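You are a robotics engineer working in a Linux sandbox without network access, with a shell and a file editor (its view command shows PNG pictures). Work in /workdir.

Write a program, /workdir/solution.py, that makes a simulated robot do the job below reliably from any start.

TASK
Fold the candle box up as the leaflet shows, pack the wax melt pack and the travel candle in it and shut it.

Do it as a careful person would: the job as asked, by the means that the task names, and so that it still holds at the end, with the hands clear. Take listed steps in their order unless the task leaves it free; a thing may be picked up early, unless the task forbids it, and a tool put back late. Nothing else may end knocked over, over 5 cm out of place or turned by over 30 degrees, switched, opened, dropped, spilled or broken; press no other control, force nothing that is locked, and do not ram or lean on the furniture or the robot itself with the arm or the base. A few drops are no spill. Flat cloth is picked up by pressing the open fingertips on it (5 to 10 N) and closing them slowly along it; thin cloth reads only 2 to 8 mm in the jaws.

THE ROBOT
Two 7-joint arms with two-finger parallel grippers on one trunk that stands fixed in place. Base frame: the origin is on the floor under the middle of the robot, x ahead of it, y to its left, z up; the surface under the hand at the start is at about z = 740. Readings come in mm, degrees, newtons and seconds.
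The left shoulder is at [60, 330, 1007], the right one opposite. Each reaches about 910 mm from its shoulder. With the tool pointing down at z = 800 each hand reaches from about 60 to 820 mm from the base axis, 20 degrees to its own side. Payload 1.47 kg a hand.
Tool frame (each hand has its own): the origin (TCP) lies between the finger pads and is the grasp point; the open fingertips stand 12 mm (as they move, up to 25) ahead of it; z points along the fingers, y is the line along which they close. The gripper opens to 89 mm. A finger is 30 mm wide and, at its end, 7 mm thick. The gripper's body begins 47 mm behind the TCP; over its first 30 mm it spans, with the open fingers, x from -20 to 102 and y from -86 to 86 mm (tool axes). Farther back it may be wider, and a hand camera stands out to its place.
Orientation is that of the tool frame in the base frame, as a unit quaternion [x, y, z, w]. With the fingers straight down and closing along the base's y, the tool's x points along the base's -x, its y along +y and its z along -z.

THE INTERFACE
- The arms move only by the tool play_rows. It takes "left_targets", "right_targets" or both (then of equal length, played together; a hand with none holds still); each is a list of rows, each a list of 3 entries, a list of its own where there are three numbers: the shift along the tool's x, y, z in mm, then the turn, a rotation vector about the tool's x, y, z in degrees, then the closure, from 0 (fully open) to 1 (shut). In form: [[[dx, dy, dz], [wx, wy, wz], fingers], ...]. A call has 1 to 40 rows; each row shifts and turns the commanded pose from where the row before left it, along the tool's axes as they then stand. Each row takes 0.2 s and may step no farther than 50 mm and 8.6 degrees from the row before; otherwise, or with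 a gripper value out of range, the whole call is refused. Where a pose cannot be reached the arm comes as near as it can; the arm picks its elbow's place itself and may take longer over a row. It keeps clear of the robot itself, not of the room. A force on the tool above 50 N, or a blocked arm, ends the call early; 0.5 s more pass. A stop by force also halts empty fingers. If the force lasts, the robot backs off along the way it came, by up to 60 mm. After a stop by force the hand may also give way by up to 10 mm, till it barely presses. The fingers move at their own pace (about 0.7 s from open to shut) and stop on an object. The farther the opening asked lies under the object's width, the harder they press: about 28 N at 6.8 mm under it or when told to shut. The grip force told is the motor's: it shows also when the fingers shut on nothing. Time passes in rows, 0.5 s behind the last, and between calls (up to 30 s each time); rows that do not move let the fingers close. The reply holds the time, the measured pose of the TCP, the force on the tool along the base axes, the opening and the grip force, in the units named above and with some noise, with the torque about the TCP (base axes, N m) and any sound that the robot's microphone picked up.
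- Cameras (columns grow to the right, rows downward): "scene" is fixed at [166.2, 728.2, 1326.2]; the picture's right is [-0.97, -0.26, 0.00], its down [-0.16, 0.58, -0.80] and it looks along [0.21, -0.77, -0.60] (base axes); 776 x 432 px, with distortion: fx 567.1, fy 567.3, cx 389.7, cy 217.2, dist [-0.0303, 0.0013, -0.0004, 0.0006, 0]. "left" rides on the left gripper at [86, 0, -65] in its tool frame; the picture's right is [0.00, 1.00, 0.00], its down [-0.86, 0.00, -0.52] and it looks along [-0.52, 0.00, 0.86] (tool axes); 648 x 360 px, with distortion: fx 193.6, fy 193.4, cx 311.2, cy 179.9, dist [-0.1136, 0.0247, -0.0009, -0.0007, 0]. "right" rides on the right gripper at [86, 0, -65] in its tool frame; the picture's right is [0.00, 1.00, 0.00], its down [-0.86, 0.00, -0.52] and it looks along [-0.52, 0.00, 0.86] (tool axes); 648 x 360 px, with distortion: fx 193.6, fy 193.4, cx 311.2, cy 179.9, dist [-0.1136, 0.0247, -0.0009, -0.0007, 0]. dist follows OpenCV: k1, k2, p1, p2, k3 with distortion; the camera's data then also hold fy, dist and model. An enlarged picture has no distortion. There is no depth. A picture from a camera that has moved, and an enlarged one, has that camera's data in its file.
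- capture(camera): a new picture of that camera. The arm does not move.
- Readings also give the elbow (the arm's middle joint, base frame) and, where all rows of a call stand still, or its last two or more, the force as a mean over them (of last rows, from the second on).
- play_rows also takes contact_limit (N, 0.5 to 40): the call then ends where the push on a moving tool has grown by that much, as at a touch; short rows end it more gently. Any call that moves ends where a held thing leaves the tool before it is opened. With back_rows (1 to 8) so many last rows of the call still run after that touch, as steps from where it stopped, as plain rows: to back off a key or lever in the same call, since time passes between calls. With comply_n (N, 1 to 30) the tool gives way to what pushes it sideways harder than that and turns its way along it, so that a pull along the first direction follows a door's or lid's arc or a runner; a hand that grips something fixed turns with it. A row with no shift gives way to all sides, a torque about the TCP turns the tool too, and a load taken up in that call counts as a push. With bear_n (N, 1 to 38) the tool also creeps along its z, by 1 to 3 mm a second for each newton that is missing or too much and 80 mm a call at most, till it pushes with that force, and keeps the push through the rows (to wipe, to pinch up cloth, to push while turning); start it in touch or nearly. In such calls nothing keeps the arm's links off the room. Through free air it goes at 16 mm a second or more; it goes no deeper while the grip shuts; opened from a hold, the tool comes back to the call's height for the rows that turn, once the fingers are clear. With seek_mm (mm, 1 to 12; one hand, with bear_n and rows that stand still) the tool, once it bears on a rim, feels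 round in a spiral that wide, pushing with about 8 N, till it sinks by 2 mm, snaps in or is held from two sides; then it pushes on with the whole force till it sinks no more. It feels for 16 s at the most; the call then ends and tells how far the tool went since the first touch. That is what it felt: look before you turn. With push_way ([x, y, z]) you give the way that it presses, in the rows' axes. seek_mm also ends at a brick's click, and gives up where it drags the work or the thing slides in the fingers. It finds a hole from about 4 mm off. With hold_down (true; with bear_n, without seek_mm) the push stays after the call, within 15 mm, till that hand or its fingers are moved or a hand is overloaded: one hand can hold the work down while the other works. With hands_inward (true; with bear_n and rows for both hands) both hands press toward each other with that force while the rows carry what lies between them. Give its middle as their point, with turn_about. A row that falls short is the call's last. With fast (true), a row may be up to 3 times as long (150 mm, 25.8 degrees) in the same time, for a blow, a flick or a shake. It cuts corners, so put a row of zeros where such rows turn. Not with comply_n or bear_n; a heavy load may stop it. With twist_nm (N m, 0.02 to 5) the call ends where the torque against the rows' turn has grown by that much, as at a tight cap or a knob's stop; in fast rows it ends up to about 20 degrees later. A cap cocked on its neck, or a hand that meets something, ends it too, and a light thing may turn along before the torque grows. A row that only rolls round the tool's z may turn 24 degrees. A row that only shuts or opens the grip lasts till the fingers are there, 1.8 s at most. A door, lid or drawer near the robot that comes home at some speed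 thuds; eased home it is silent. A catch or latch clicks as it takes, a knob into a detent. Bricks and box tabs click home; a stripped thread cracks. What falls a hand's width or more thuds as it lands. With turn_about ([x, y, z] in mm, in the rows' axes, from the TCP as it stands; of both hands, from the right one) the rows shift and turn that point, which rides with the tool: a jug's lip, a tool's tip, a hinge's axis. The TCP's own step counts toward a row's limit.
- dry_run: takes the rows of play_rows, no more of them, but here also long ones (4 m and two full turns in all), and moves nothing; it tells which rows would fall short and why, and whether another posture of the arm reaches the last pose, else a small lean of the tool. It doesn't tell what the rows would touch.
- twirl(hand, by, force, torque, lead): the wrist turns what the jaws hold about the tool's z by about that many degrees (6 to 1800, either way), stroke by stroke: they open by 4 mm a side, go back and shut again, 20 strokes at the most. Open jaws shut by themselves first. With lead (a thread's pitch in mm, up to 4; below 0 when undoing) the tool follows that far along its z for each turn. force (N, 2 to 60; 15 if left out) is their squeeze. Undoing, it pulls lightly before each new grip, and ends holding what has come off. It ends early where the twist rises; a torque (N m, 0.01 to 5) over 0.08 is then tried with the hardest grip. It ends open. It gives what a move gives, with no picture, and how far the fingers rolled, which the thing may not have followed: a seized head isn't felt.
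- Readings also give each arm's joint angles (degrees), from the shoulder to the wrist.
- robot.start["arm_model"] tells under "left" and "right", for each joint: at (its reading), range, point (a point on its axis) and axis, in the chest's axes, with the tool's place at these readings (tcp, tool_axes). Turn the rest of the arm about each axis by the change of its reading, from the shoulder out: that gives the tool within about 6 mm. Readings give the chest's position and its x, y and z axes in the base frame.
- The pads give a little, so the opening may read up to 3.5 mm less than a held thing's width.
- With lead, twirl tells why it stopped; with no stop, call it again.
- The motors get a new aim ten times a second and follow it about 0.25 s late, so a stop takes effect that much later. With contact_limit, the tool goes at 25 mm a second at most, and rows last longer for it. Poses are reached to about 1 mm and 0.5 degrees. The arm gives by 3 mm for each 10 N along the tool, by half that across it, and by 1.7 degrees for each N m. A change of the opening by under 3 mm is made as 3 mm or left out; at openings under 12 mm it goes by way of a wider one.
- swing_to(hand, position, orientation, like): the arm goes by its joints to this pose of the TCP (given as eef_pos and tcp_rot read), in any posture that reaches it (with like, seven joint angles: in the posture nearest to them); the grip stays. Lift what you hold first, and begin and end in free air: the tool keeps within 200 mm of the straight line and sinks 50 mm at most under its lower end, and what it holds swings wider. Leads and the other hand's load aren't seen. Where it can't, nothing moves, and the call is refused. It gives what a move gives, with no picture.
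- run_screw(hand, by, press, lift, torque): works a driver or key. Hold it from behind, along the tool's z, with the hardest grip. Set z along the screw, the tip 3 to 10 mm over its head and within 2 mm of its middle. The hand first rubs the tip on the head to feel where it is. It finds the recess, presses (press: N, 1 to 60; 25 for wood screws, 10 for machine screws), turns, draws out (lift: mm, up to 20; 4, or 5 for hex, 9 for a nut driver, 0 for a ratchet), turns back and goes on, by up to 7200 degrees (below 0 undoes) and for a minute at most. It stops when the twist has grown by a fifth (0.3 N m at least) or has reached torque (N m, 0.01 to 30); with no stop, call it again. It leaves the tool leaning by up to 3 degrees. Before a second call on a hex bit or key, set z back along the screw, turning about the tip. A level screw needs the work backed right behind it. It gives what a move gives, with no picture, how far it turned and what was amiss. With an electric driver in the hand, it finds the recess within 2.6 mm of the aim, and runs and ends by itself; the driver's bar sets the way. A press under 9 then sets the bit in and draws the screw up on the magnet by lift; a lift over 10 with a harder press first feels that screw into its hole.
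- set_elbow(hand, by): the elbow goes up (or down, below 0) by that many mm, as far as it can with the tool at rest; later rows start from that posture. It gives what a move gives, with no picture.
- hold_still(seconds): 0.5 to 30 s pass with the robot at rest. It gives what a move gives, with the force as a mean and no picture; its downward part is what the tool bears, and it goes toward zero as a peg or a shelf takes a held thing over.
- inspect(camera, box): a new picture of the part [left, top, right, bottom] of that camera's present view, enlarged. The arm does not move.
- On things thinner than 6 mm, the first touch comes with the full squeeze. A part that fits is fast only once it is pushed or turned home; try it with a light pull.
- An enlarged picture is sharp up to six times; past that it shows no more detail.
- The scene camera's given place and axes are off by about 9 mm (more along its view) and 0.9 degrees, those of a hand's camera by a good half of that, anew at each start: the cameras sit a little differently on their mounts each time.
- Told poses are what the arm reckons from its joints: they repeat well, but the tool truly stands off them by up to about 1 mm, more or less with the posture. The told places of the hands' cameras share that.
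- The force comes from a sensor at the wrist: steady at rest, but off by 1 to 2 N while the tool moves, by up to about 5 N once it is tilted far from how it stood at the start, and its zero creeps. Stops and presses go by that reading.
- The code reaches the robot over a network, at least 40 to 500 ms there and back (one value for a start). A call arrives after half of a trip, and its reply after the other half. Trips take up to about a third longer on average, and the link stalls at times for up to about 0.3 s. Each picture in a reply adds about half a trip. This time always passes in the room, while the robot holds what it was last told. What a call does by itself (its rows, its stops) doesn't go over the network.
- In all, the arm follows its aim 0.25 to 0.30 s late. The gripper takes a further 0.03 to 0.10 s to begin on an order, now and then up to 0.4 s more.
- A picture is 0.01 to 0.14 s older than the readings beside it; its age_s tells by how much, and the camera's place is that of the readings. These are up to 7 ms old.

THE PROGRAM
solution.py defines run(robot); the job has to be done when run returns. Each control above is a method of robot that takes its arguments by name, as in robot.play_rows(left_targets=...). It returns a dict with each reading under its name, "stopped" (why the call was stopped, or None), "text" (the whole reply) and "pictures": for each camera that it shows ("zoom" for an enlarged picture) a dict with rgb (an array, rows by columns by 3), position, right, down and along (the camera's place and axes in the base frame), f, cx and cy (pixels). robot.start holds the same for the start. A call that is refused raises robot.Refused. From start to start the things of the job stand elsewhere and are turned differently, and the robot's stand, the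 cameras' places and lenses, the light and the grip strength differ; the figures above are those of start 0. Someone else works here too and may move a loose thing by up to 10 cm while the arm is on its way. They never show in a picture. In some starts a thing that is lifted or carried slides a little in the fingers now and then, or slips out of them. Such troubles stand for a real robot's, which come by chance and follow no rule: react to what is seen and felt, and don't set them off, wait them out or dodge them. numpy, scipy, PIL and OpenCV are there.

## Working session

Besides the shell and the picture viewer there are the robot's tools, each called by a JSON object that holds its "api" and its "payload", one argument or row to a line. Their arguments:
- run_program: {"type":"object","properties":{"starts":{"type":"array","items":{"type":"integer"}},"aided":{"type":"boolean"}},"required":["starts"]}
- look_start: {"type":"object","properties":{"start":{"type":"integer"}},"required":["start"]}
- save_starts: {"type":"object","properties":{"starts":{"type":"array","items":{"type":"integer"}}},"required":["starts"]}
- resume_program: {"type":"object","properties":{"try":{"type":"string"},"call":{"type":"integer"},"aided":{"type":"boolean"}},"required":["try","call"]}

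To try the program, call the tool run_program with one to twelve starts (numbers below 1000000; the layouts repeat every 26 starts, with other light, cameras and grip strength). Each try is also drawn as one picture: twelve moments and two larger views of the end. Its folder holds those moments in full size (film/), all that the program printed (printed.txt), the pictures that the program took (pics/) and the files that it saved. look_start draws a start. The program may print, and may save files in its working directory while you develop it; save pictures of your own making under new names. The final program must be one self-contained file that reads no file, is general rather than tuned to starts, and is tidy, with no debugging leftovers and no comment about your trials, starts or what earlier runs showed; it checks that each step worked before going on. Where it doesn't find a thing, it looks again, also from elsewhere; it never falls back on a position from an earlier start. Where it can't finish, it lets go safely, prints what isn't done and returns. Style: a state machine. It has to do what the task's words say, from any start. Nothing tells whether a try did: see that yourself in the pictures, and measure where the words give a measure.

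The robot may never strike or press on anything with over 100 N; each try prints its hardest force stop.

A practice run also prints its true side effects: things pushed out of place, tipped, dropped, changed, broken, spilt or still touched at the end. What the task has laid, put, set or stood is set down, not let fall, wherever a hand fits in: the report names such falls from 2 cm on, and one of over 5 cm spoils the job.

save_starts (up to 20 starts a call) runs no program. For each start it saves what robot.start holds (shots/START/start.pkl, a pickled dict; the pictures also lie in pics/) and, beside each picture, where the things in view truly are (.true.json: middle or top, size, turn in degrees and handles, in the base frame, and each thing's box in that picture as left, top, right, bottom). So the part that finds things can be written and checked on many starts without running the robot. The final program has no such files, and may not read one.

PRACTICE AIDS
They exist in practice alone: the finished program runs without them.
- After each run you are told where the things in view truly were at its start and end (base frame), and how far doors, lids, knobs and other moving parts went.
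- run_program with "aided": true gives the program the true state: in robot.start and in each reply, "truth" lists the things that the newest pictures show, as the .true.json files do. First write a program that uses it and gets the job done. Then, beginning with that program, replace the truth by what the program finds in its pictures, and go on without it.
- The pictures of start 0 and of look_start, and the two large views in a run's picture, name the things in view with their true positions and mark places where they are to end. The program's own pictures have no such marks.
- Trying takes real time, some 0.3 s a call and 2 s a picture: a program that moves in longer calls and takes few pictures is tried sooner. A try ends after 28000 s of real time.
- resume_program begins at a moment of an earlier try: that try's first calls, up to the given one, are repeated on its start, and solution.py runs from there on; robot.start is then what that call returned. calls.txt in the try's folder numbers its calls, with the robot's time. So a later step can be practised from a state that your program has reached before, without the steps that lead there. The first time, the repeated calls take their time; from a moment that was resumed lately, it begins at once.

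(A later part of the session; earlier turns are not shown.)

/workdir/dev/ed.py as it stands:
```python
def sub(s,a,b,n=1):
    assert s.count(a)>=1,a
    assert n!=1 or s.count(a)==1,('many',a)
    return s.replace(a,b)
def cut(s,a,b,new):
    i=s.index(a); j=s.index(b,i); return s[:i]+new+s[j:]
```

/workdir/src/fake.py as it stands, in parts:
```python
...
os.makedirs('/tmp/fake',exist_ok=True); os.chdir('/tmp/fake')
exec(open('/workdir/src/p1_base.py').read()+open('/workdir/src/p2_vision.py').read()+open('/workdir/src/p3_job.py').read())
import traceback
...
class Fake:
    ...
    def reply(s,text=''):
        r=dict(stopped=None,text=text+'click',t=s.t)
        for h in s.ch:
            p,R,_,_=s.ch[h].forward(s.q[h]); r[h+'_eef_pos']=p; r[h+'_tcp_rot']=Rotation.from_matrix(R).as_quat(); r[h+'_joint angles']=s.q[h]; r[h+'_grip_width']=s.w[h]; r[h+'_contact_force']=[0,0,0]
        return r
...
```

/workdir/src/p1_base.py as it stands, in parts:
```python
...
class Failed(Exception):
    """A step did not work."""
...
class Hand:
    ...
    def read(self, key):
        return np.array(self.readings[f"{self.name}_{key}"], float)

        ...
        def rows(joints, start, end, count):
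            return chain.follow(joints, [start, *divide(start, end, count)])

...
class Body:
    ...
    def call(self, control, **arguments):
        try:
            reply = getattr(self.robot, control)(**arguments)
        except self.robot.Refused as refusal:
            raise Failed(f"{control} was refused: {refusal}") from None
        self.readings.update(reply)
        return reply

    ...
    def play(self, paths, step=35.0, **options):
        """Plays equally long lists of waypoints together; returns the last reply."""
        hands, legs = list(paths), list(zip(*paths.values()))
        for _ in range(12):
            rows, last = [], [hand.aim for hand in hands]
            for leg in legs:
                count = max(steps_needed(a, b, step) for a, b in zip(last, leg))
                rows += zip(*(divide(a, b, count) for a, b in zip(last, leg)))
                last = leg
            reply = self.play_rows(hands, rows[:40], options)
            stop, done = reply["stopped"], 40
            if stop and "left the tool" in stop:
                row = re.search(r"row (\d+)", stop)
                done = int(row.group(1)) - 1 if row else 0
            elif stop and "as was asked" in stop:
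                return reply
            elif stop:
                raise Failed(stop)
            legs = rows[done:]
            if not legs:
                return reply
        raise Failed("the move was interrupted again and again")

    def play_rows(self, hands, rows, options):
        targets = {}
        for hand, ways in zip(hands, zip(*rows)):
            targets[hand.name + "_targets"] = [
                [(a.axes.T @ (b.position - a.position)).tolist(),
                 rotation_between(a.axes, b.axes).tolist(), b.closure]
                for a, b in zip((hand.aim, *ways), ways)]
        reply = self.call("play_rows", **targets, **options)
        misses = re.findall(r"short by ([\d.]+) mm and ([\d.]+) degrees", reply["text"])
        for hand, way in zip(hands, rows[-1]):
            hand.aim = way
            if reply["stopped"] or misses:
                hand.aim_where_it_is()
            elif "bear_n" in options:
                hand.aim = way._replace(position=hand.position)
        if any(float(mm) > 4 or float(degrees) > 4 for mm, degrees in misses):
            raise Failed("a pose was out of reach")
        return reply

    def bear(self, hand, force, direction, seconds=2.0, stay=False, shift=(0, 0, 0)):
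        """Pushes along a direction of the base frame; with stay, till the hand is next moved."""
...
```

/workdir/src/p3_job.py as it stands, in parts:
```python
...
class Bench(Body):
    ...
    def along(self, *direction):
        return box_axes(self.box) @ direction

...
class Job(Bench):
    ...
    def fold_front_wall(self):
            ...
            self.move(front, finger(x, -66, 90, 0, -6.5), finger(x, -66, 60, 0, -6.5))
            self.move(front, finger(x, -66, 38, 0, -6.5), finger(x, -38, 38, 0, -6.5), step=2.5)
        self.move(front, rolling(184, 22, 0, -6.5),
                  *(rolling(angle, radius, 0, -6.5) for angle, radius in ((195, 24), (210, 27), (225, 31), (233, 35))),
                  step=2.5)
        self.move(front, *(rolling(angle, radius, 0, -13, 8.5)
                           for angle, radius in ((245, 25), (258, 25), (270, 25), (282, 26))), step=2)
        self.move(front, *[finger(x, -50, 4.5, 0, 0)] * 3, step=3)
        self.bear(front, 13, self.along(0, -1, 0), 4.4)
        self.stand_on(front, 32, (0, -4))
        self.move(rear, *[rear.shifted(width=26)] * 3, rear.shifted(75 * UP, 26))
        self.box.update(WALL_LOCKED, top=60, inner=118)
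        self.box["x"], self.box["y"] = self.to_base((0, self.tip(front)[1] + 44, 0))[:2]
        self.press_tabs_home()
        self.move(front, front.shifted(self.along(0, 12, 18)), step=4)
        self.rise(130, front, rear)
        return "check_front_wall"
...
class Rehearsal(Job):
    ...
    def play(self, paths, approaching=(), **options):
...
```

```bash
cd /workdir; grep -E "^#16[23] " runs/082_start325/log.txt | cut -c1-600; sed -n '/^16[12]/p' runs/082_start325/calls.txt | cut -c1-700; echo; grep -h "out of reach" runs/0[678]*/log.txt | sed -E 's/^.*(right|left) hand out of reach/\1/' | cut -c1-260 | sort | uniq -c | sort -rn | head -20; echo; awk '/== fold_near_side/{f=1} f' runs/082_start77/log.txt | cut -c1-250 | head -50
```

```text
#162 t341 L1429 K F[1.5 -4.4 -30.6]@[-33 -59 2] box[1 -15 0 4 0] right hand out of reach, approached as far as the arm can: row 1 (row 1: the arm can't take that pose from this posture; short by 0.0 mm and 3.0 degrees); qL[131.9 -24.4 -111.3 144.7 -44.2 33.5 56.6] qR[81.4 19.8 -19.3 133.9 57.5 17.2 97.4]
#163 t343 L1443 K F[-2.5 0.8 -5.5]@[-32 -43 9] K[2.9 -3.4 -0.4]@[65 19 27] w5.1 rq[91 17 -27 137 37 12 107] RS=85 LS=85 IW=110 FW=89 WT=44 BW=-2 box[0 -7 9 11 8] stopped in row 4 (left hand): the force on the tool passed its limit at 54 N (the readings are from after the stop); the commanded
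161 338.8 s play_rows
162 340.8 s play_rows

      8 FAILED a pose was out of reach
      3 left, approached as far as the arm can: row 1 (row 1: the arm is stretched; short by 6.0 mm and 0.0 degrees)
      1 right, approached as far as the arm can: row 6 (row 6: the arm would meet the other arm; short by 8.0 mm and 0.0
      1 right, approached as far as the arm can: row 3 (row 3: the arm would meet the other arm; short by 10.0 mm and 4.0 degrees); qL[-29.6 22.1 63.5 119.4 -17.9 66.8 111.4] qR[56.9 24.6 20.4 106.1 -40.5 60.3 32.1]
      1 right, approached as far as the arm can: row 3 (row 3: the arm is stretched; short by 19.0 mm and 3.0 degrees)
      1 right, approached as far as the arm can: row 2 (row 2: the arm would meet the other arm; short by 17.0 mm and 1.0 degrees); qL[24.7 10.8 -0.5 143.2 0.2 24.9 24.1] qR[-62.1 -24.3 127.8 130.7 28.6 8.4 94 ]
      1 right, approached as far as the arm can: row 2 (row 2: the arm is stretched; short by 12.0 mm and 0.0 degrees)
      1 right, approached as far as the arm can: row 12 (row 12: the arm is stretched; short by 34.0 mm and 0.0 degrees)
      1 right, approached as far as the arm can: row 1 (row 1: the arm would meet the other arm; short by 4.0 mm and 0.0 degrees); qL[-31.6 18.9 66.9 112.5 -14.2 75.4 109 ] qR[57.1 24.2 20.7 105.7 -40 61.2 31.9]
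      1 right, approached as far as the arm can: row 1 (row 1: the arm is stretched; short by 21.0 mm and 0.0 degrees)
      1 right, approached as far as the arm can: row 1 (row 1: the arm can't take that pose from this posture; short by 0.0 mm and 3.0 degrees); qL[131.9 -24.4 -111.3 144.7 -44.2 33.5 56.6] qR[81.4 19.8 -19.3 133.9 57.5 17.2 97.4]
      1 right, approached as far as the arm can: row 1 (row 1: the arm can't take that pose from this posture; short by 
      1 left, approached as far as the arm can: row 6 (row 6: the arm is stretched; short by 33.0 mm and 0.0 degrees)
      1 left, approached as far as the arm can: row 2 (row 2: the arm is stretched; short by 33.0 mm and 0.0 degrees)
      1 left, approached as far as the arm can: row 2 (row 2: the arm is stretched; short by 12.0 mm and 0.0 degrees)
      1 left, approached as far as the arm can: row 2 (row 2: joint 1 at its end (1 is at the shoulder); short by 3.0 mm
      1 left, approached as far as the arm can: row 11 (row 11: the arm is stretched; short by 35.0 mm and 0.0 degrees)
      1 left, approached as far as the arm can: row 11 (row 11: the arm is stretched; short by 23.0 mm and 0.0 degrees)
      1 left, approached as far as the arm can: row 1 (row 1: the arm can't take that pose from this posture; short by 0

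== fold_near_side #32 t64 real338 [375.4 257.7 740 ]
#33 t70 L1324 K box[4 -2 7 2 4] 
#34 t72 L1324 F box[4 -2 7 2 4] 
#35 t75 L1324 Fswing box[4 -2 7 2 4] 
#36 t76 L1324 F box[4 -2 7 2 4] 
 loc6 0.72 [-1.3 0.2 -0.6] near 10/12
#39 t78 L1326 K LID=2 box[3 -7 3 1 2] 
#40 t80 L1326 Kbear K[-0.6 -1.1 -6.8]@[-32 -21 3] BW=4 LID=4 box[2 -7 0 1 0] 
#41 t83 L1326 Kbear K[-0.2 -0.5 -3.4]@[-33 -21 4] box[2 -7 0 1 0] stopped in row 10 (left hand): the force on the tool passed its limit at 50 N (the readings are from after the stop); the commande
FAILED stopped in row 10 (left hand): the force on the tool passed its limit at 50 N (the readings are from after the stop); the commanded pose is now the measured one
#42 t85 L1068 K K[-0.2 -0.7 -3.2]@[-33 -21 4] box[1 -7 0 1 0] 
#43 t86 L1069 K BW=3 box[8 -13 2 5 1] 
#44 t88 L1070 K box[8 -13 2 5 1] 
#45 t90 L1068 F box[8 -13 2 5 1] 
#46 t91 L1069 F box[8 -13 2 5 1] 
#47 t92 L1070 F box[8 -13 2 5 1] 
== fold_near_side #47 t92 real514 [375.4 257.7 740 ]
#48 t95 L1324 K box[8 -13 2 5 1] 
#49 t96 L1324 F box[8 -13 2 5 1] 
 loc7 0.87 [-0.4 0.8 -0.4] near 14/12
#52 t99 L1326 K box[0 -1 2 0 1] 
#53 t101 L1326 Kbear K[1.1 -3.3 -8.5]@[-34 -21 3] box[7 -6 0 7 0] 
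#54 t105 L1326 Kbear K[-4.2 -10.7 -30.8]@[-33 -22 3] box[7 -6 0 7 0] 
 loc8 0.87 [-0.9 -1.2 -0.4] 
#57 t107 L1327 F K[1.1 -1.3 -4.1]@[-38 -20 4] box[-1 3 0 -2 0] the right forearm leant on something, up to 54 N; stopped in row 3 (right hand): the arm was blocked (forearm on something outside); the commanded pose is now the measured one; WALL+44 [1
FAILED stopped in row 3 (right hand): the arm was blocked (forearm on something outside); the commanded pose is now the measured one
#58 t108 L1068 K K[1.1 -0 -3.1]@[-38 -20 4] box[-1 3 0 -2 0] the right forearm leant on something, up to 35 N
#59 t111 L1069 K box[-1 3 1 -3 0] the right forearm leant on something, up to 29 N
#60 t112 L1070 K box[-1 3 1 -3 0] the right forearm leant on something, up to 29 N
#61 t114 L1068 F box[-1 3 1 -3 0] the right forearm leant on something, up to 30 N; WALL+43 [123 -62 -74 164 -100 65 2]
#62 t116 L1069 F box[-1 3 1 -3 0] the right forearm leant on something, up to 56 N; stopped in row 3 (right hand): the arm was blocked (forearm on something outside); the commanded pose is now the measured one; WALL+27 [127 -61 -73 163 -98 65 3]
end real697 02:42:13 edge 248.0 (np.float64(-316.0), np.float64(240.0)) {'LS': 12, 'RS': 1, 'BW': 3, 'FW': 1, 'LW': 2, 'LID': 4}
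```

```bash
cd /workdir; for d in runs/075_* runs/069_* runs/082_start3*; do echo "$(basename $d): $(awk '/== fold_front_wall/{f=1} /== check_front_wall/{f=0} f' $d/log.txt | grep -B1 -m1 -E 'Fbear' | sed -E 's/^#[0-9]+ t[0-9]+ L[0-9]+ //; s/K\[[^]]*\]@\[[^]]*\]//; s/[lr]q\[[^]]*\]//' | cut -c1-85 | tr '\n' '|')"; done | grep -v ": $"
```

```text
075_start166: F F[0.2 -8.2 -12.1]@[-36 -41 12]  w3.1 IW=112 WT=46 LS=85 box[-2 -5 0 1 0] |Fbear F[-3.2 -9.8 -1.7]@[-31 -56 6]  w4.0 IW=122 WT=57 FW=91 LS=87 box[0 -12 0 4 0] |
075_start167: F F[0.3 -6.3 -9.2]@[-34 -43 11]  w3.1 IW=112 WT=48 LS=85 box[-2 -7 0 1 0] |Fbear F[-2.1 -10.8 -1.5]@[-30 -57 7]  w3.5 IW=122 WT=57 FW=91 LS=87 box[-1 -12 1 3 0]|
075_start174: F F[0.6 -8.5 -10.9]@[-35 -42 11]  w3.1 IW=113 WT=48 LS=85 box[-2 -6 0 1 0] |Fbear F[-1.9 -10.6 -1.9]@[-32 -54 6]  w3.6 IW=121 WT=57 FW=91 LS=87 box[-1 -10 0 2 0]|
075_start176: F F[-1.5 -8.3 -14.1]@[-36 -39 15]  w3.0 IW=111 WT=42 RS=84 box[-2 -5 0 -1 0] |Fbear F[-0.9 -9.4 -3.1]@[-33 -53 9]  w3.4 IW=122 WT=57 FW=91 RS=87 box[-1 -10 1 -2 0]|
075_start178: F F[1.2 -8.6 -10.2]@[-35 -42 11]  w3.2 IW=113 WT=49 LS=85 box[-2 -5 0 1 0] |Fbear F[-2.2 -11.2 -2.2]@[-32 -53 7]  w3.6 IW=121 WT=58 FW=91 LS=87 box[0 -9 0 3 0] |
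075_start180: F F[0.4 -8.7 -10 ]@[-35 -42 12]  w3.2 IW=113 WT=47 LS=85 box[-2 -7 0 1 0] |Fbear F[-2.2 -10.2 -0.6]@[-31 -55 7]  w3.6 IW=122 WT=57 FW=91 LS=87 box[-1 -11 1 3 0]|
075_start182: F F[0.7 -6.7 -7.6]@[-35 -44 9]  w3.3 IW=113 WT=50 LS=86 box[-2 -8 0 1 0] |Fbear F[-2.7 -10.7 -0.3]@[-32 -56 6]  w3.7 IW=122 WT=57 FW=91 box[-1 -13 1 2 0] |
075_start183: F F[0.7 -7.3 -8.5]@[-34 -43 10]  w3.0 IW=113 WT=49 LS=85 box[-1 -7 0 2 0] |Fbear F[-2.7 -10.5 0.4]@[-31 -56 6]  w3.4 IW=122 WT=56 FW=91 LS=87 box[0 -12 1 3 0] |
075_start188: F F[0.8 -6.9 -8.8]@[-34 -40 12]  w3.1 IW=112 WT=47 LS=85 box[-2 -5 0 1 0] |Fbear F[-0.6 -10.5 -2.4]@[-31 -53 8]  w3.5 IW=121 WT=57 FW=91 LS=87 box[-1 -10 0 2 0]|
075_start191: F F[0.2 -7.1 -11.7]@[-36 -40 14]  w3.1 IW=112 WT=43 LS=84 box[-2 -5 0 1 0] |Fbear F[-1.4 -10.3 -1.4]@[-32 -55 8]  w3.7 IW=122 WT=56 FW=91 LS=87 box[-1 -10 0 3 0]|
075_start196: F F[0.8 -9.2 -11.3]@[-36 -42 11]  w3.2 IW=113 WT=48 LS=85 box[-4 -6 1 1 0] |Fbear F[-2.1 -10.7 -2.5]@[-32 -55 7]  w3.6 IW=121 WT=58 FW=91 LS=87 box[-2 -11 1 3 0]|
075_start199: F F[0.2 -8.6 -12.9]@[-34 -40 12]  w3.2 IW=112 WT=43 LS=84 box[-1 -7 1 0 0] |Fbear F[-1.9 -8.8 -1.1]@[-30 -56 6]  w3.2 IW=122 WT=56 FW=91 LS=87 box[1 -12 1 2 0] |
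069_start52: F F[-1.2 -9.3 -14.2]@[-38 -42 14]  w3.3 IW=112 WT=44 LS=84 box[-3 -7 1 1 0] |Fbear F[-2.3 -9.5 -1.7]@[-33 -56 6]  w3.3 IW=123 WT=56 FW=91 LS=87 box[-1 -12 1 3 0] |
069_start53: F F[0.4 -6.6 -7.7]@[-36 -43 10]  w3.1 IW=113 WT=50 LS=85 box[-2 -7 1 0 0] |Fbear F[-2.6 -12 -2.3]@[-32 -55 6]  w3.7 IW=121 WT=58 FW=91 LS=87 box[0 -12 1 2 0] |
069_start59: F F[0.8 -6.9 -7.8]@[-36 -43 11]  w3.2 IW=113 WT=49 LS=85 box[-3 -7 1 1 0] |Fbear F[-2.7 -11 -1.7]@[-32 -55 7]  w3.6 IW=121 WT=58 FW=91 LS=87 box[-1 -12 1 2 0] |
069_start60: F F[-0.1 -7.5 -12.9]@[-35 -39 16]  w3.2 IW=111 WT=39 LS=84 box[-1 -6 1 1 0] |Fbear F[-0.8 -9 -2.4]@[-32 -53 9]  w3.2 IW=122 WT=55 FW=91 LS=87 box[0 -10 1 2 0] |
069_start62: F F[0.9 -7.9 -9.9]@[-37 -42 11]  w3.2 IW=113 WT=47 LS=85 box[-3 -5 1 1 0] |Fbear F[-1.8 -10.9 -1.5]@[-33 -54 6]  w3.6 IW=122 WT=57 FW=91 LS=87 box[-1 -10 1 2 0]|
069_start63: F F[0.1 -7.9 -8.8]@[-35 -42 11]  w3.2 IW=113 WT=50 LS=85 box[-3 -5 0 1 0] |Fbear F[-2.2 -11.1 -3.5]@[-32 -54 7]  w3.6 IW=121 WT=58 FW=91 LS=87 box[-1 -9 0 3 0] |
069_start64: F F[0.5 -7.9 -11.7]@[-37 -42 13]  w3.2 IW=112 WT=45 LS=85 box[-4 -7 0 1 0] |Fbear F[-1.9 -9.3 -1.6]@[-33 -55 7]  w3.6 IW=122 WT=57 FW=91 LS=87 box[-2 -11 1 2 0] |
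069_start65: F F[0.3 -7 -10.2]@[-37 -43 12]  w3.1 IW=112 WT=48 LS=85 box[-1 -7 1 1 0] |Fbear F[-2.7 -10.4 -2.5]@[-32 -56 7]  w3.1 IW=121 WT=58 FW=91 LS=87 box[1 -13 1 2 0] |
069_start72: F F[-0.2 -8.3 -15.4]@[-36 -38 17]  w3.1 IW=111 WT=41 RS=84 box[-3 -4 0 0 0] |Fbear F[-0.5 -9 -3.3]@[-33 -52 9]  w3.6 IW=122 WT=57 FW=91 RS=87 box[-2 -9 0 -2 0] |
082_start325: F F[-0.3 -6.8 -8.5]@[-35 -43 10]  w3.2 IW=114 WT=50 LS=85 box[-2 -6 1 1 0] |Fbear F[-4 -12.3 -0.1]@[-30 -59 6]  w4.5 IW=121 WT=58 FW=91 LS=87 box[1 -15 1 4 0] |
082_start329: F F[0.2 -9.8 -14 ]@[-35 -40 14]  w3.1 IW=112 WT=44 LS=84 box[-3 -6 1 1 0] |Fbear F[-4.2 -11.5 -2.2]@[-30 -57 7]  w3.6 IW=121 WT=58 FW=91 LS=87 box[-1 -13 1 3 0]|
082_start331: F F[0.3 -8.2 -12.3]@[-37 -41 13]  w3.1 IW=112 WT=45 LS=85 box[-2 -5 0 1 0] |Fbear F[-3.9 -12.8 -1.4]@[-32 -59 7]  w3.6 IW=121 WT=58 FW=91 LS=87 box[0 -14 1 4 0] |
082_start333: F F[-1 -8.9 -16.5]@[-36 -39 17]  w3.3 IW=111 WT=40 LS=84 box[-2 -4 0 1 0] |Fbear F[-1.7 -12.2 -3.1]@[-33 -56 9]  w3.6 IW=120 WT=58 FW=91 LS=87 box[-1 -12 0 3 0]|
082_start335: F F[-0.9 -10 -16.9]@[-37 -38 17]  w3.3 IW=111 WT=40 LS=84 box[-2 -3 0 1 0] |Fbear F[-2.3 -12.4 -3.8]@[-32 -55 8]  w3.6 IW=121 WT=58 FW=91 LS=87 box[-1 -10 0 3 0]|
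082_start336: F F[-0 -7 -7.9]@[-35 -43 10]  w3.2 IW=114 WT=50 LS=86 box[-2 -6 1 1 0] |Fbear F[-4.4 -12.8 -2.6]@[-30 -56 6]  w3.7 IW=121 WT=58 FW=91 LS=87 box[0 -12 1 3 0] |
```

```bash
cd /workdir; python - <<'E'
exec(open('/workdir/dev/ed.py').read())
p='src/p3_job.py'; s=open(p).read()
s=sub(s,"self.bear(front, 13, self.along(0, -1, 0), 4.4)","self.bear(front, 12, self.along(0, -1, 0), 4.0)")
open(p,'w').write(s)
p='src/p1_base.py'; s=open(p).read()
s=cut(s,'''            reply = self.play_rows(hands, rows[:40], options)
''','''            if stop and "left the tool"''','''            reply, done = self.play_rows(hands, rows[:40], options)
            stop = reply["stopped"]
''')
s=sub(s,'''    def play_rows(self, hands, rows, options):
        targets''','''    def play_rows(self, hands, rows, options):
        """Returns the reply and how many rows ran: one that falls a little short ends the call."""
        targets''')
s=sub(s,'''        misses = re.findall(r"short by ([\\d.]+) mm and ([\\d.]+) degrees", reply["text"])
''','''        misses = re.findall(r"row (\\d+): .*?short by ([\\d.]+) mm and ([\\d.]+) degrees", reply["text"])
''')
s=sub(s,'''        if any(float(mm) > 4 or float(degrees) > 4 for mm, degrees in misses):
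            raise Failed("a pose was out of reach")
        return reply
''','''        if any(float(mm) > 4 or float(degrees) > 4 for _, mm, degrees in misses):
            raise Failed("a pose was out of reach")
        return reply, min([len(rows)] + [int(row) for row, _, _ in misses])
''')
open(p,'w').write(s)
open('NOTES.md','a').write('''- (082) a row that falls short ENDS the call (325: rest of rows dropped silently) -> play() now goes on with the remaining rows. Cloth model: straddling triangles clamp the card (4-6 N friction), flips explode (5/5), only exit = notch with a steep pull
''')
E
sed -n '/def play(self, paths/,/def bear/p' src/p1_base.py; grep -h "out of reach" runs/08*/log.txt runs/073*/log.txt | grep -o "right hand out.*degrees)" | head -3
```

```text
    def play(self, paths, step=35.0, **options):
        """Plays equally long lists of waypoints together; returns the last reply."""
        hands, legs = list(paths), list(zip(*paths.values()))
        for _ in range(12):
            rows, last = [], [hand.aim for hand in hands]
            for leg in legs:
                count = max(steps_needed(a, b, step) for a, b in zip(last, leg))
                rows += zip(*(divide(a, b, count) for a, b in zip(last, leg)))
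                last = leg
            reply, done = self.play_rows(hands, rows[:40], options)
            stop = reply["stopped"]
            if stop and "left the tool" in stop:
                row = re.search(r"row (\d+)", stop)
                done = int(row.group(1)) - 1 if row else 0
            elif stop and "as was asked" in stop:
                return reply
            elif stop:
                raise Failed(stop)
            legs = rows[done:]
            if not legs:
                return reply
        raise Failed("the move was interrupted again and again")

    def play_rows(self, hands, rows, options):
        """Returns the reply and how many rows ran: one that falls a little short ends the call."""
        targets = {}
        for hand, ways in zip(hands, zip(*rows)):
            targets[hand.name + "_targets"] = [
                [(a.axes.T @ (b.position - a.position)).tolist(),
                 rotation_between(a.axes, b.axes).tolist(), b.closure]
                for a, b in zip((hand.aim, *ways), ways)]
        reply = self.call("play_rows", **targets, **options)
        misses = re.findall(r"row (\d+): .*?short by ([\d.]+) mm and ([\d.]+) degrees", reply["text"])
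        for hand, way in zip(hands, rows[-1]):
            hand.aim = way
            if reply["stopped"] or misses:
                hand.aim_where_it_is()
            elif "bear_n" in options:
                hand.aim = way._replace(position=hand.position)
        if any(float(mm) > 4 or float(degrees) > 4 for _, mm, degrees in misses):
            raise Failed("a pose was out of reach")
        return reply, min([len(rows)] + [int(row) for row, _, _ in misses])

    def bear(self, hand, force, direction, seconds=2.0, stay=False, shift=(0, 0, 0)):
right hand out of reach, approached as far as the arm can: row 1 (row 1: the arm can't take that pose from this posture; short by 0.0 mm and 3.0 degrees)
right hand out of reach, approached as far as the arm can: row 2 (row 2: the arm would meet the other arm; short by 17.0 mm and 1.0 degrees)
right hand out of reach, approached as far as the arm can: row 3 (row 3: the arm would meet the other arm; short by 10.0 mm and 4.0 degrees)
```

```bash
cd /workdir; sed -i 's/misses = re.findall(r"row (\\d+): /misses = re.findall(r"(\\d+): /' src/p1_base.py; grep -n "misses = " src/p1_base.py; cat dev/exp_peel2.py | cut -c1-240 | sed -n 8,60p; for d in runs/071_*; do echo "-- $d"; grep -E "^ *c |layout" $d/log.txt | cut -c1-75 | tr '\n' '|' | cut -c1-900; echo; done 2>/dev/null | head -24
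```

```text
390:        misses = re.findall(r"(\d+): .*?short by ([\d.]+) mm and ([\d.]+) degrees", reply["text"])
    if t and b:
        keep = s.box; s.box = b
        s.log('    c', tag, *[s.to_box(vec(*c)).round().astype(int) for c in t['own_corners'][1:3]], 'K', s.tip(s.left).round().astype(int), 'F', s.tip(s.right).round().astype(int)); s.box = keep
def snap(s, name):
    for h in s.hands:
        r = s.call('capture', camera=h.name); cv2.imwrite(f'x_{name}_{h.name}.png', np.array(r['pictures'][h.name]['rgb']).astype(np.uint8)[..., ::-1])
def peel(s):
    n = start_number(s); v = (n // 26 - 2) % 4; s.log('START', n, 'variant', v); t0 = time.time()
    left, right = s.hands; x, y, _ = s.to_box(s.snag); s.script = []; s.fresh = {}
    px, py = (np.clip(x, -50, 50), min(y, 210)) if v == 0 else (np.clip(x, -35, 35), y - 25)
    def over_cloth(x, y, height, width): return s.way((x, y, height), tool(90, 20, 90), width)
    def over_lid(height, back=0): return s.way((px, py - 32 - back, height), tool(180, 35, -90), 0)
    s.approach({left: over_cloth(x, y, 120, 60), right: over_lid(110, 70)})
    s.log('snag', x, y); corners(s)
    s.move(left, over_cloth(x, y, 45, 60)); s.move(left, over_cloth(x, y, 5, 60), contact_limit=6, step=4)
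    height = s.tip(left)[2]
    s.move(left, *(over_cloth(x, y, height - sink, width) for sink, width in enumerate(np.linspace(48, 0, 4))))
    z = height + 14
    s.play({left: [over_cloth(x, y, height + 4, 0), over_cloth(px, py, z, 0)], right: [over_lid(40, 50), over_lid(14, 25)]}, step=12); corners(s, 'lifted')
    s.move(right, over_lid(9)); most = 0
    while z < 150 and time.time() - t0 < 2400:
        f = -left.force[2]; most = max(most, f)
        if f > 38 or right.force[2] > 44 or left.width < .8: break
        z += 14 if f < 2 else 8 if f < 20 else 5
        s.move(left, over_cloth(px, py, z, 0), step=8); corners(s, round(z))
    snap(s, 'up'); s.log('MOST', most)
    s.play({left: [over_cloth(x, y, height + 8, 0)], right: [over_lid(60, 60)]}, step=20); corners(s, 'down')
    return 'done'
Dev.crease_near_side = peel
Rehearsal.plan = lambda s, state: None
-- runs/071_start103
layout 25| c pinched [-50 220 10] [-69 187 10] K [-71 225 23] F [71 8 11]| c 20 [-50 220 13] [-69 187 10] K [-77 237 22] F [71 8 13]| c 31 [-48 222 14] [-66 189 8] K [-76 245 22] F [71 8 15]| c 42 [-80 245 12] [-66 187 1] K [-99 258 23] F [71 9 11]| c 62 [-90 257 7] [-66 186 8] K [-108 273 22] F [71 8 11]| c 73 [-95 266 7] [-67 186 6] K [-113 281 22] F [71 8 12]| c 84 [-104 280 11] [-69 187 1] K [-121 293 23] F [71 8 10]| c 104 [-117 294 6] [-70 188 1] K [-133 310 23] F [71 9 10]| c 124 [-128 309 5] [-69 187 1] K [-143 326 23] F [71 8 11]| c 144 [-141 326 4] [-70 188 1] K [-155 344 23] F [70 8 10]| c 164 [-149 343 6] [-69 187 1] K [-165 359 23] F [71 8 11]| c 184 [-160 359 5] [-69 187 1] K [-175 377 23] F [71 9 10]| c 204 [-175 373 2] [-69 187 1] K [-186 393 23] F [71 8 10]| c pinched [-130 366 2] [-57 190 1] K [-66 206 12] F [72 12 14]| c 11 [-132 371 2] [-59 195 1] K [-66 207 14] F [71

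-- runs/071_start54
layout 2| c pinched [-28 227 4] [-41 201 1] K [-42 219 20] F [70 11 12]| c 20 [-31 237 5] [-40 207 1] K [-46 238 20] F [70 10 11]| c 40 [-27 248 5] [-39 207 1] K [-55 255 20] F [70 10 12]| c 60 [-42 264 6] [-38 208 1] K [-69 269 20] F [70 11 12]| c 71 [-45 274 6] [-39 210 1] K [-73 277 20] F [70 10 12]| c 82 [-52 281 6] [-46 209 1] K [-81 283 20] F [70 11 13]| c 93 [-55 286 6] [-47 209 2] K [-84 288 19] F [70 10 15]| c 104 [-62 291 5] [-49 210 3] K [-90 291 20] F [70 11 16]| c 115 [-62 295 5] [-46 213 3] K [-91 295 20] F [71 10 17]| c 126 [-69 297 5] [-49 213 4] K [-97 296 20] F [70 9 20]| c 137 [-74 333 7] [-56 221 1] K [-99 341 20] F [70 8 12]| c 157 [-83 352 7] [-55 221 1] K [-107 359 20] F [70 8 12]| c 177 [-92 369 6] [-56 221 1] K [-116 377 20] F [70 8 12]| c 197 [-101 387 5] [-56 221 1] K [-126 395 20] F [69 8 12]| c end [-60 373 5] [-55 218 1] K [-114 374 77] F [74 -17 76]|

-- runs/071_start56
layout 4| c pinched [65 238 1] [62 218 1] K [50 238 14] F [71 9 11]| c 20 [65 249 1] [68 217 1] K [48 250 13] F [71 9 14]| c 31 [63 254 1] [68 215 1] K [47 255 13] F [71 8 15]| c 42 [59 260 1] [63 216 2] K [41 260 12] F [71 10 16]| c 53 [58 265 1] [63 216 3] K [41 265 12] F [71 9 18]| c 64 [59 269 1] [65 215 5] K [41 270 12] F [72 9 19]| c 75 [58 273 1] [65 214 6] K [40 273 12] F [71 7 20]| c 86 [57 274 1] [64 214 6] K [40 275 12] F [71 -2 20]| c 97 [57 275 1] [64 215 6] K [40 276 12] F [72 -11 20]| c 108 [56 274 1] [63 215 6] K [39 276 12] F [72 -23 20]| c 119 [61 273 1] [67 213 6] K [43 275 12] F [72 -35 21]| c 130 [61 273 1] [66 213 6] K [43 275 12] F [72 -46 20]| c 141 [59 275 1] [64 214 7] K [41 277 12] F [72 -57 20]| c 152 [66 277 1] [66 213 9] K [49 280 12] F [71 -68 19]| c 163 [67 276 1] [67 213 9] K [51 279 12] F [69 -82 18]| c 174 [67 275 1] [67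 213 9] K [51 280 12] F [68 -92 1

-- runs/071_start77
layout 25| c pinched [-50 221 12] [-70 188 9] K [-89 208 22] F [71 8 12]| c 20 [-47 221 13] [-67 188 9] K [-97 225 23] F [71 6 12]| c 40 [-48 221 11] [-67 188 5] K [-106 241 22] F [71 7 13]| c 51 [-47 221 13] [-65 187 4] K [-114 250 23] F [71 7 13]| c 62 [-49 221 14] [-65 187 5] K [-118 257 22] F [71 7 14]| c 73 [-50 221 14] [-70 184 6] K [-122 264 22] F [71 7 15]| c 84 [-50 220 8] [-68 184 1] K [-134 277 23] F [71 7 13]| c 95 [-49 222 9] [-67 185 1] K [-133 288 23] F [71 7 14]| c 106 [-50 220 10] [-68 185 2] K [-136 294 22] F [71 6 16]| c 117 [-52 220 11] [-69 185 3] K [-139 301 22] F [71 7 17]| c 128 [-51 222 13] [-67 185 4] K [-136 310 22] F [72 7 18]| c 139 [-129 268 39] [-66 185 1] K [-168 321 24] F [72 6 12]| c 159 [-142 278 32] [-66 186 1] K [-180 338 24] F [71 7 13]| c 179 [-148 295 35] [-66 186 1] K [-191 353 24] F [71 6 14]| c 199 [-161 310 27] [-66 185 1] K [-204 370 24] F [71

-- runs/071_start78
layout 0|

-- runs/071_start80
layout 2| c pinched [-23 226 5] [-34 206 3] K [-40 216 21] F [72 10 11]| c 20 [-31 236 7] [-35 208 1] K [-50 234 20] F [72 10 11]| c 40 [-27 249 4] [-37 211 1] K [-59 251 20] F [71 9 11]| c 60 [-35 268 2] [-35 216 2] K [-68 268 20] F [71 9 12]| c 80 [-47 278 2] [-35 215 4] K [-78 277 20] F [72 9 13]| c pressed [-48 279 5] [-38 216 1] K [-82 277 8] F [72 9 13]| c 91 [-50 287 6] [-39 218 0] K [-85 284 8] F [72 9 15]| c 102 [-53 292 5] [-36 217 0] K [-87 289 8] F [72 9 16]| c 113 [-55 298 6] [-36 217 0] K [-89 292 8] F [72 9 19]| c 124 [-57 302 5] [-35 218 1] K [-89 295 8] F [72 8 21]| c 135 [-59 303 5] [-36 219 3] K [-90 296 9] F [73 1 23]| c 146 [-62 302 5] [-38 219 2] K [-93 295 9] F [75 -10 23]| c 157 [-60 305 6] [-38 218 1] K [-92 299 9] F [75 -20 23]| c 168 [-62 306 5] [-39 218 1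] K [-93 299 9] F [78 -29 23]| c 179 [-59 306 6] [-37 218 1] K [-90 299 9] F [89 -41 22]| c 190 [-38 256 7]

-- runs/071_start82
layout 4| c pinched [67 234 1] [58 215 1] K [50 239 13] F [71 13 12]| c 20 [61 247 2] [59 216 1] K [43 251 13] F [71 13 13]| c 31 [60 253 1] [61 215 1] K [42 257 13] F [71 13 15]| c 42 [61 258 1] [62 215 2] K [42 263 12] F [71 13 16]| c 53 [60 264 1] [61 215 4] K [41 269 12] F [71 13 17]| c 64 [58 270 1] [62 215 5] K [39 275 11] F [71 12 18]| c pressed [57 271 1] [61 216 3] K [38 277 7] F [71 13 18]| c 75 [58 274 1] [61 216 5] K [37 279 7] F [72 10 20]| c 86 [57 274 1] [59 216 5] K [36 278 7] F [71 -1 21]| c 97 [56 273 1] [59 216 5] K [36 278 7] F [72 -11 20]| c 108 [59 272 1] [61 215 5] K [40 277 7] F [72 -24 21]| c 119 [59 273 1] [61 216 5] K [40 278 7] F [73 -33 20]| c 130 [58 273 1] [60 215 4] K [39 278 7] F [73 -44 21]| c 141 [62 273 1] [62 215 5] K [43 278 7] F [72 -56 20]| c 152 [60 273 1] [60 215 5] K [41 278 7] F [72 -67 20]| c 163 [68 275 1] [64 216 4] K [50 282 7] F [70 -79 18

-- runs/071_start86
layout 8|
```

```bash
cd /workdir; ls; wc -l src/*.py; cat src/build.sh; cat dev/some.sh
```

```text
__pycache__
dev
pics
runs
shots
solution.py
src
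start0
   157 src/dev_tail.py
    94 src/fake.py
   497 src/p1_base.py
   402 src/p2_vision.py
   948 src/p3_job.py
  2098 total
#!/bin/sh
# build.sh final | build.sh "truth=True, stop='x'"
cd /workdir/src
cat p1_base.py p2_vision.py p3_job.py > ../solution.py
if [ "$1" != final ]; then cat dev_tail.py >> ../solution.py; echo "CONFIG = dict($1)" >> ../solution.py; fi
python -m py_compile ../solution.py
# some.sh N... : fake runs in two halves, costs printed
cd /workdir; export OMP_NUM_THREADS=1 C=1; rm -f /tmp/fake/rec*.pkl
A=$(echo "$@" | tr ' ' '\n' | awk 'NR%2'); B=$(echo "$@" | tr ' ' '\n' | awk 'NR%2==0')
python src/fake.py $A > /tmp/f1.txt 2>&1 & python src/fake.py $B > /tmp/f2.txt 2>&1; wait; cat /tmp/f1.txt /tmp/f2.txt | grep -v "folded, packed\|^room" | sort -n; python dev/rep.py | cut -c1-300
```

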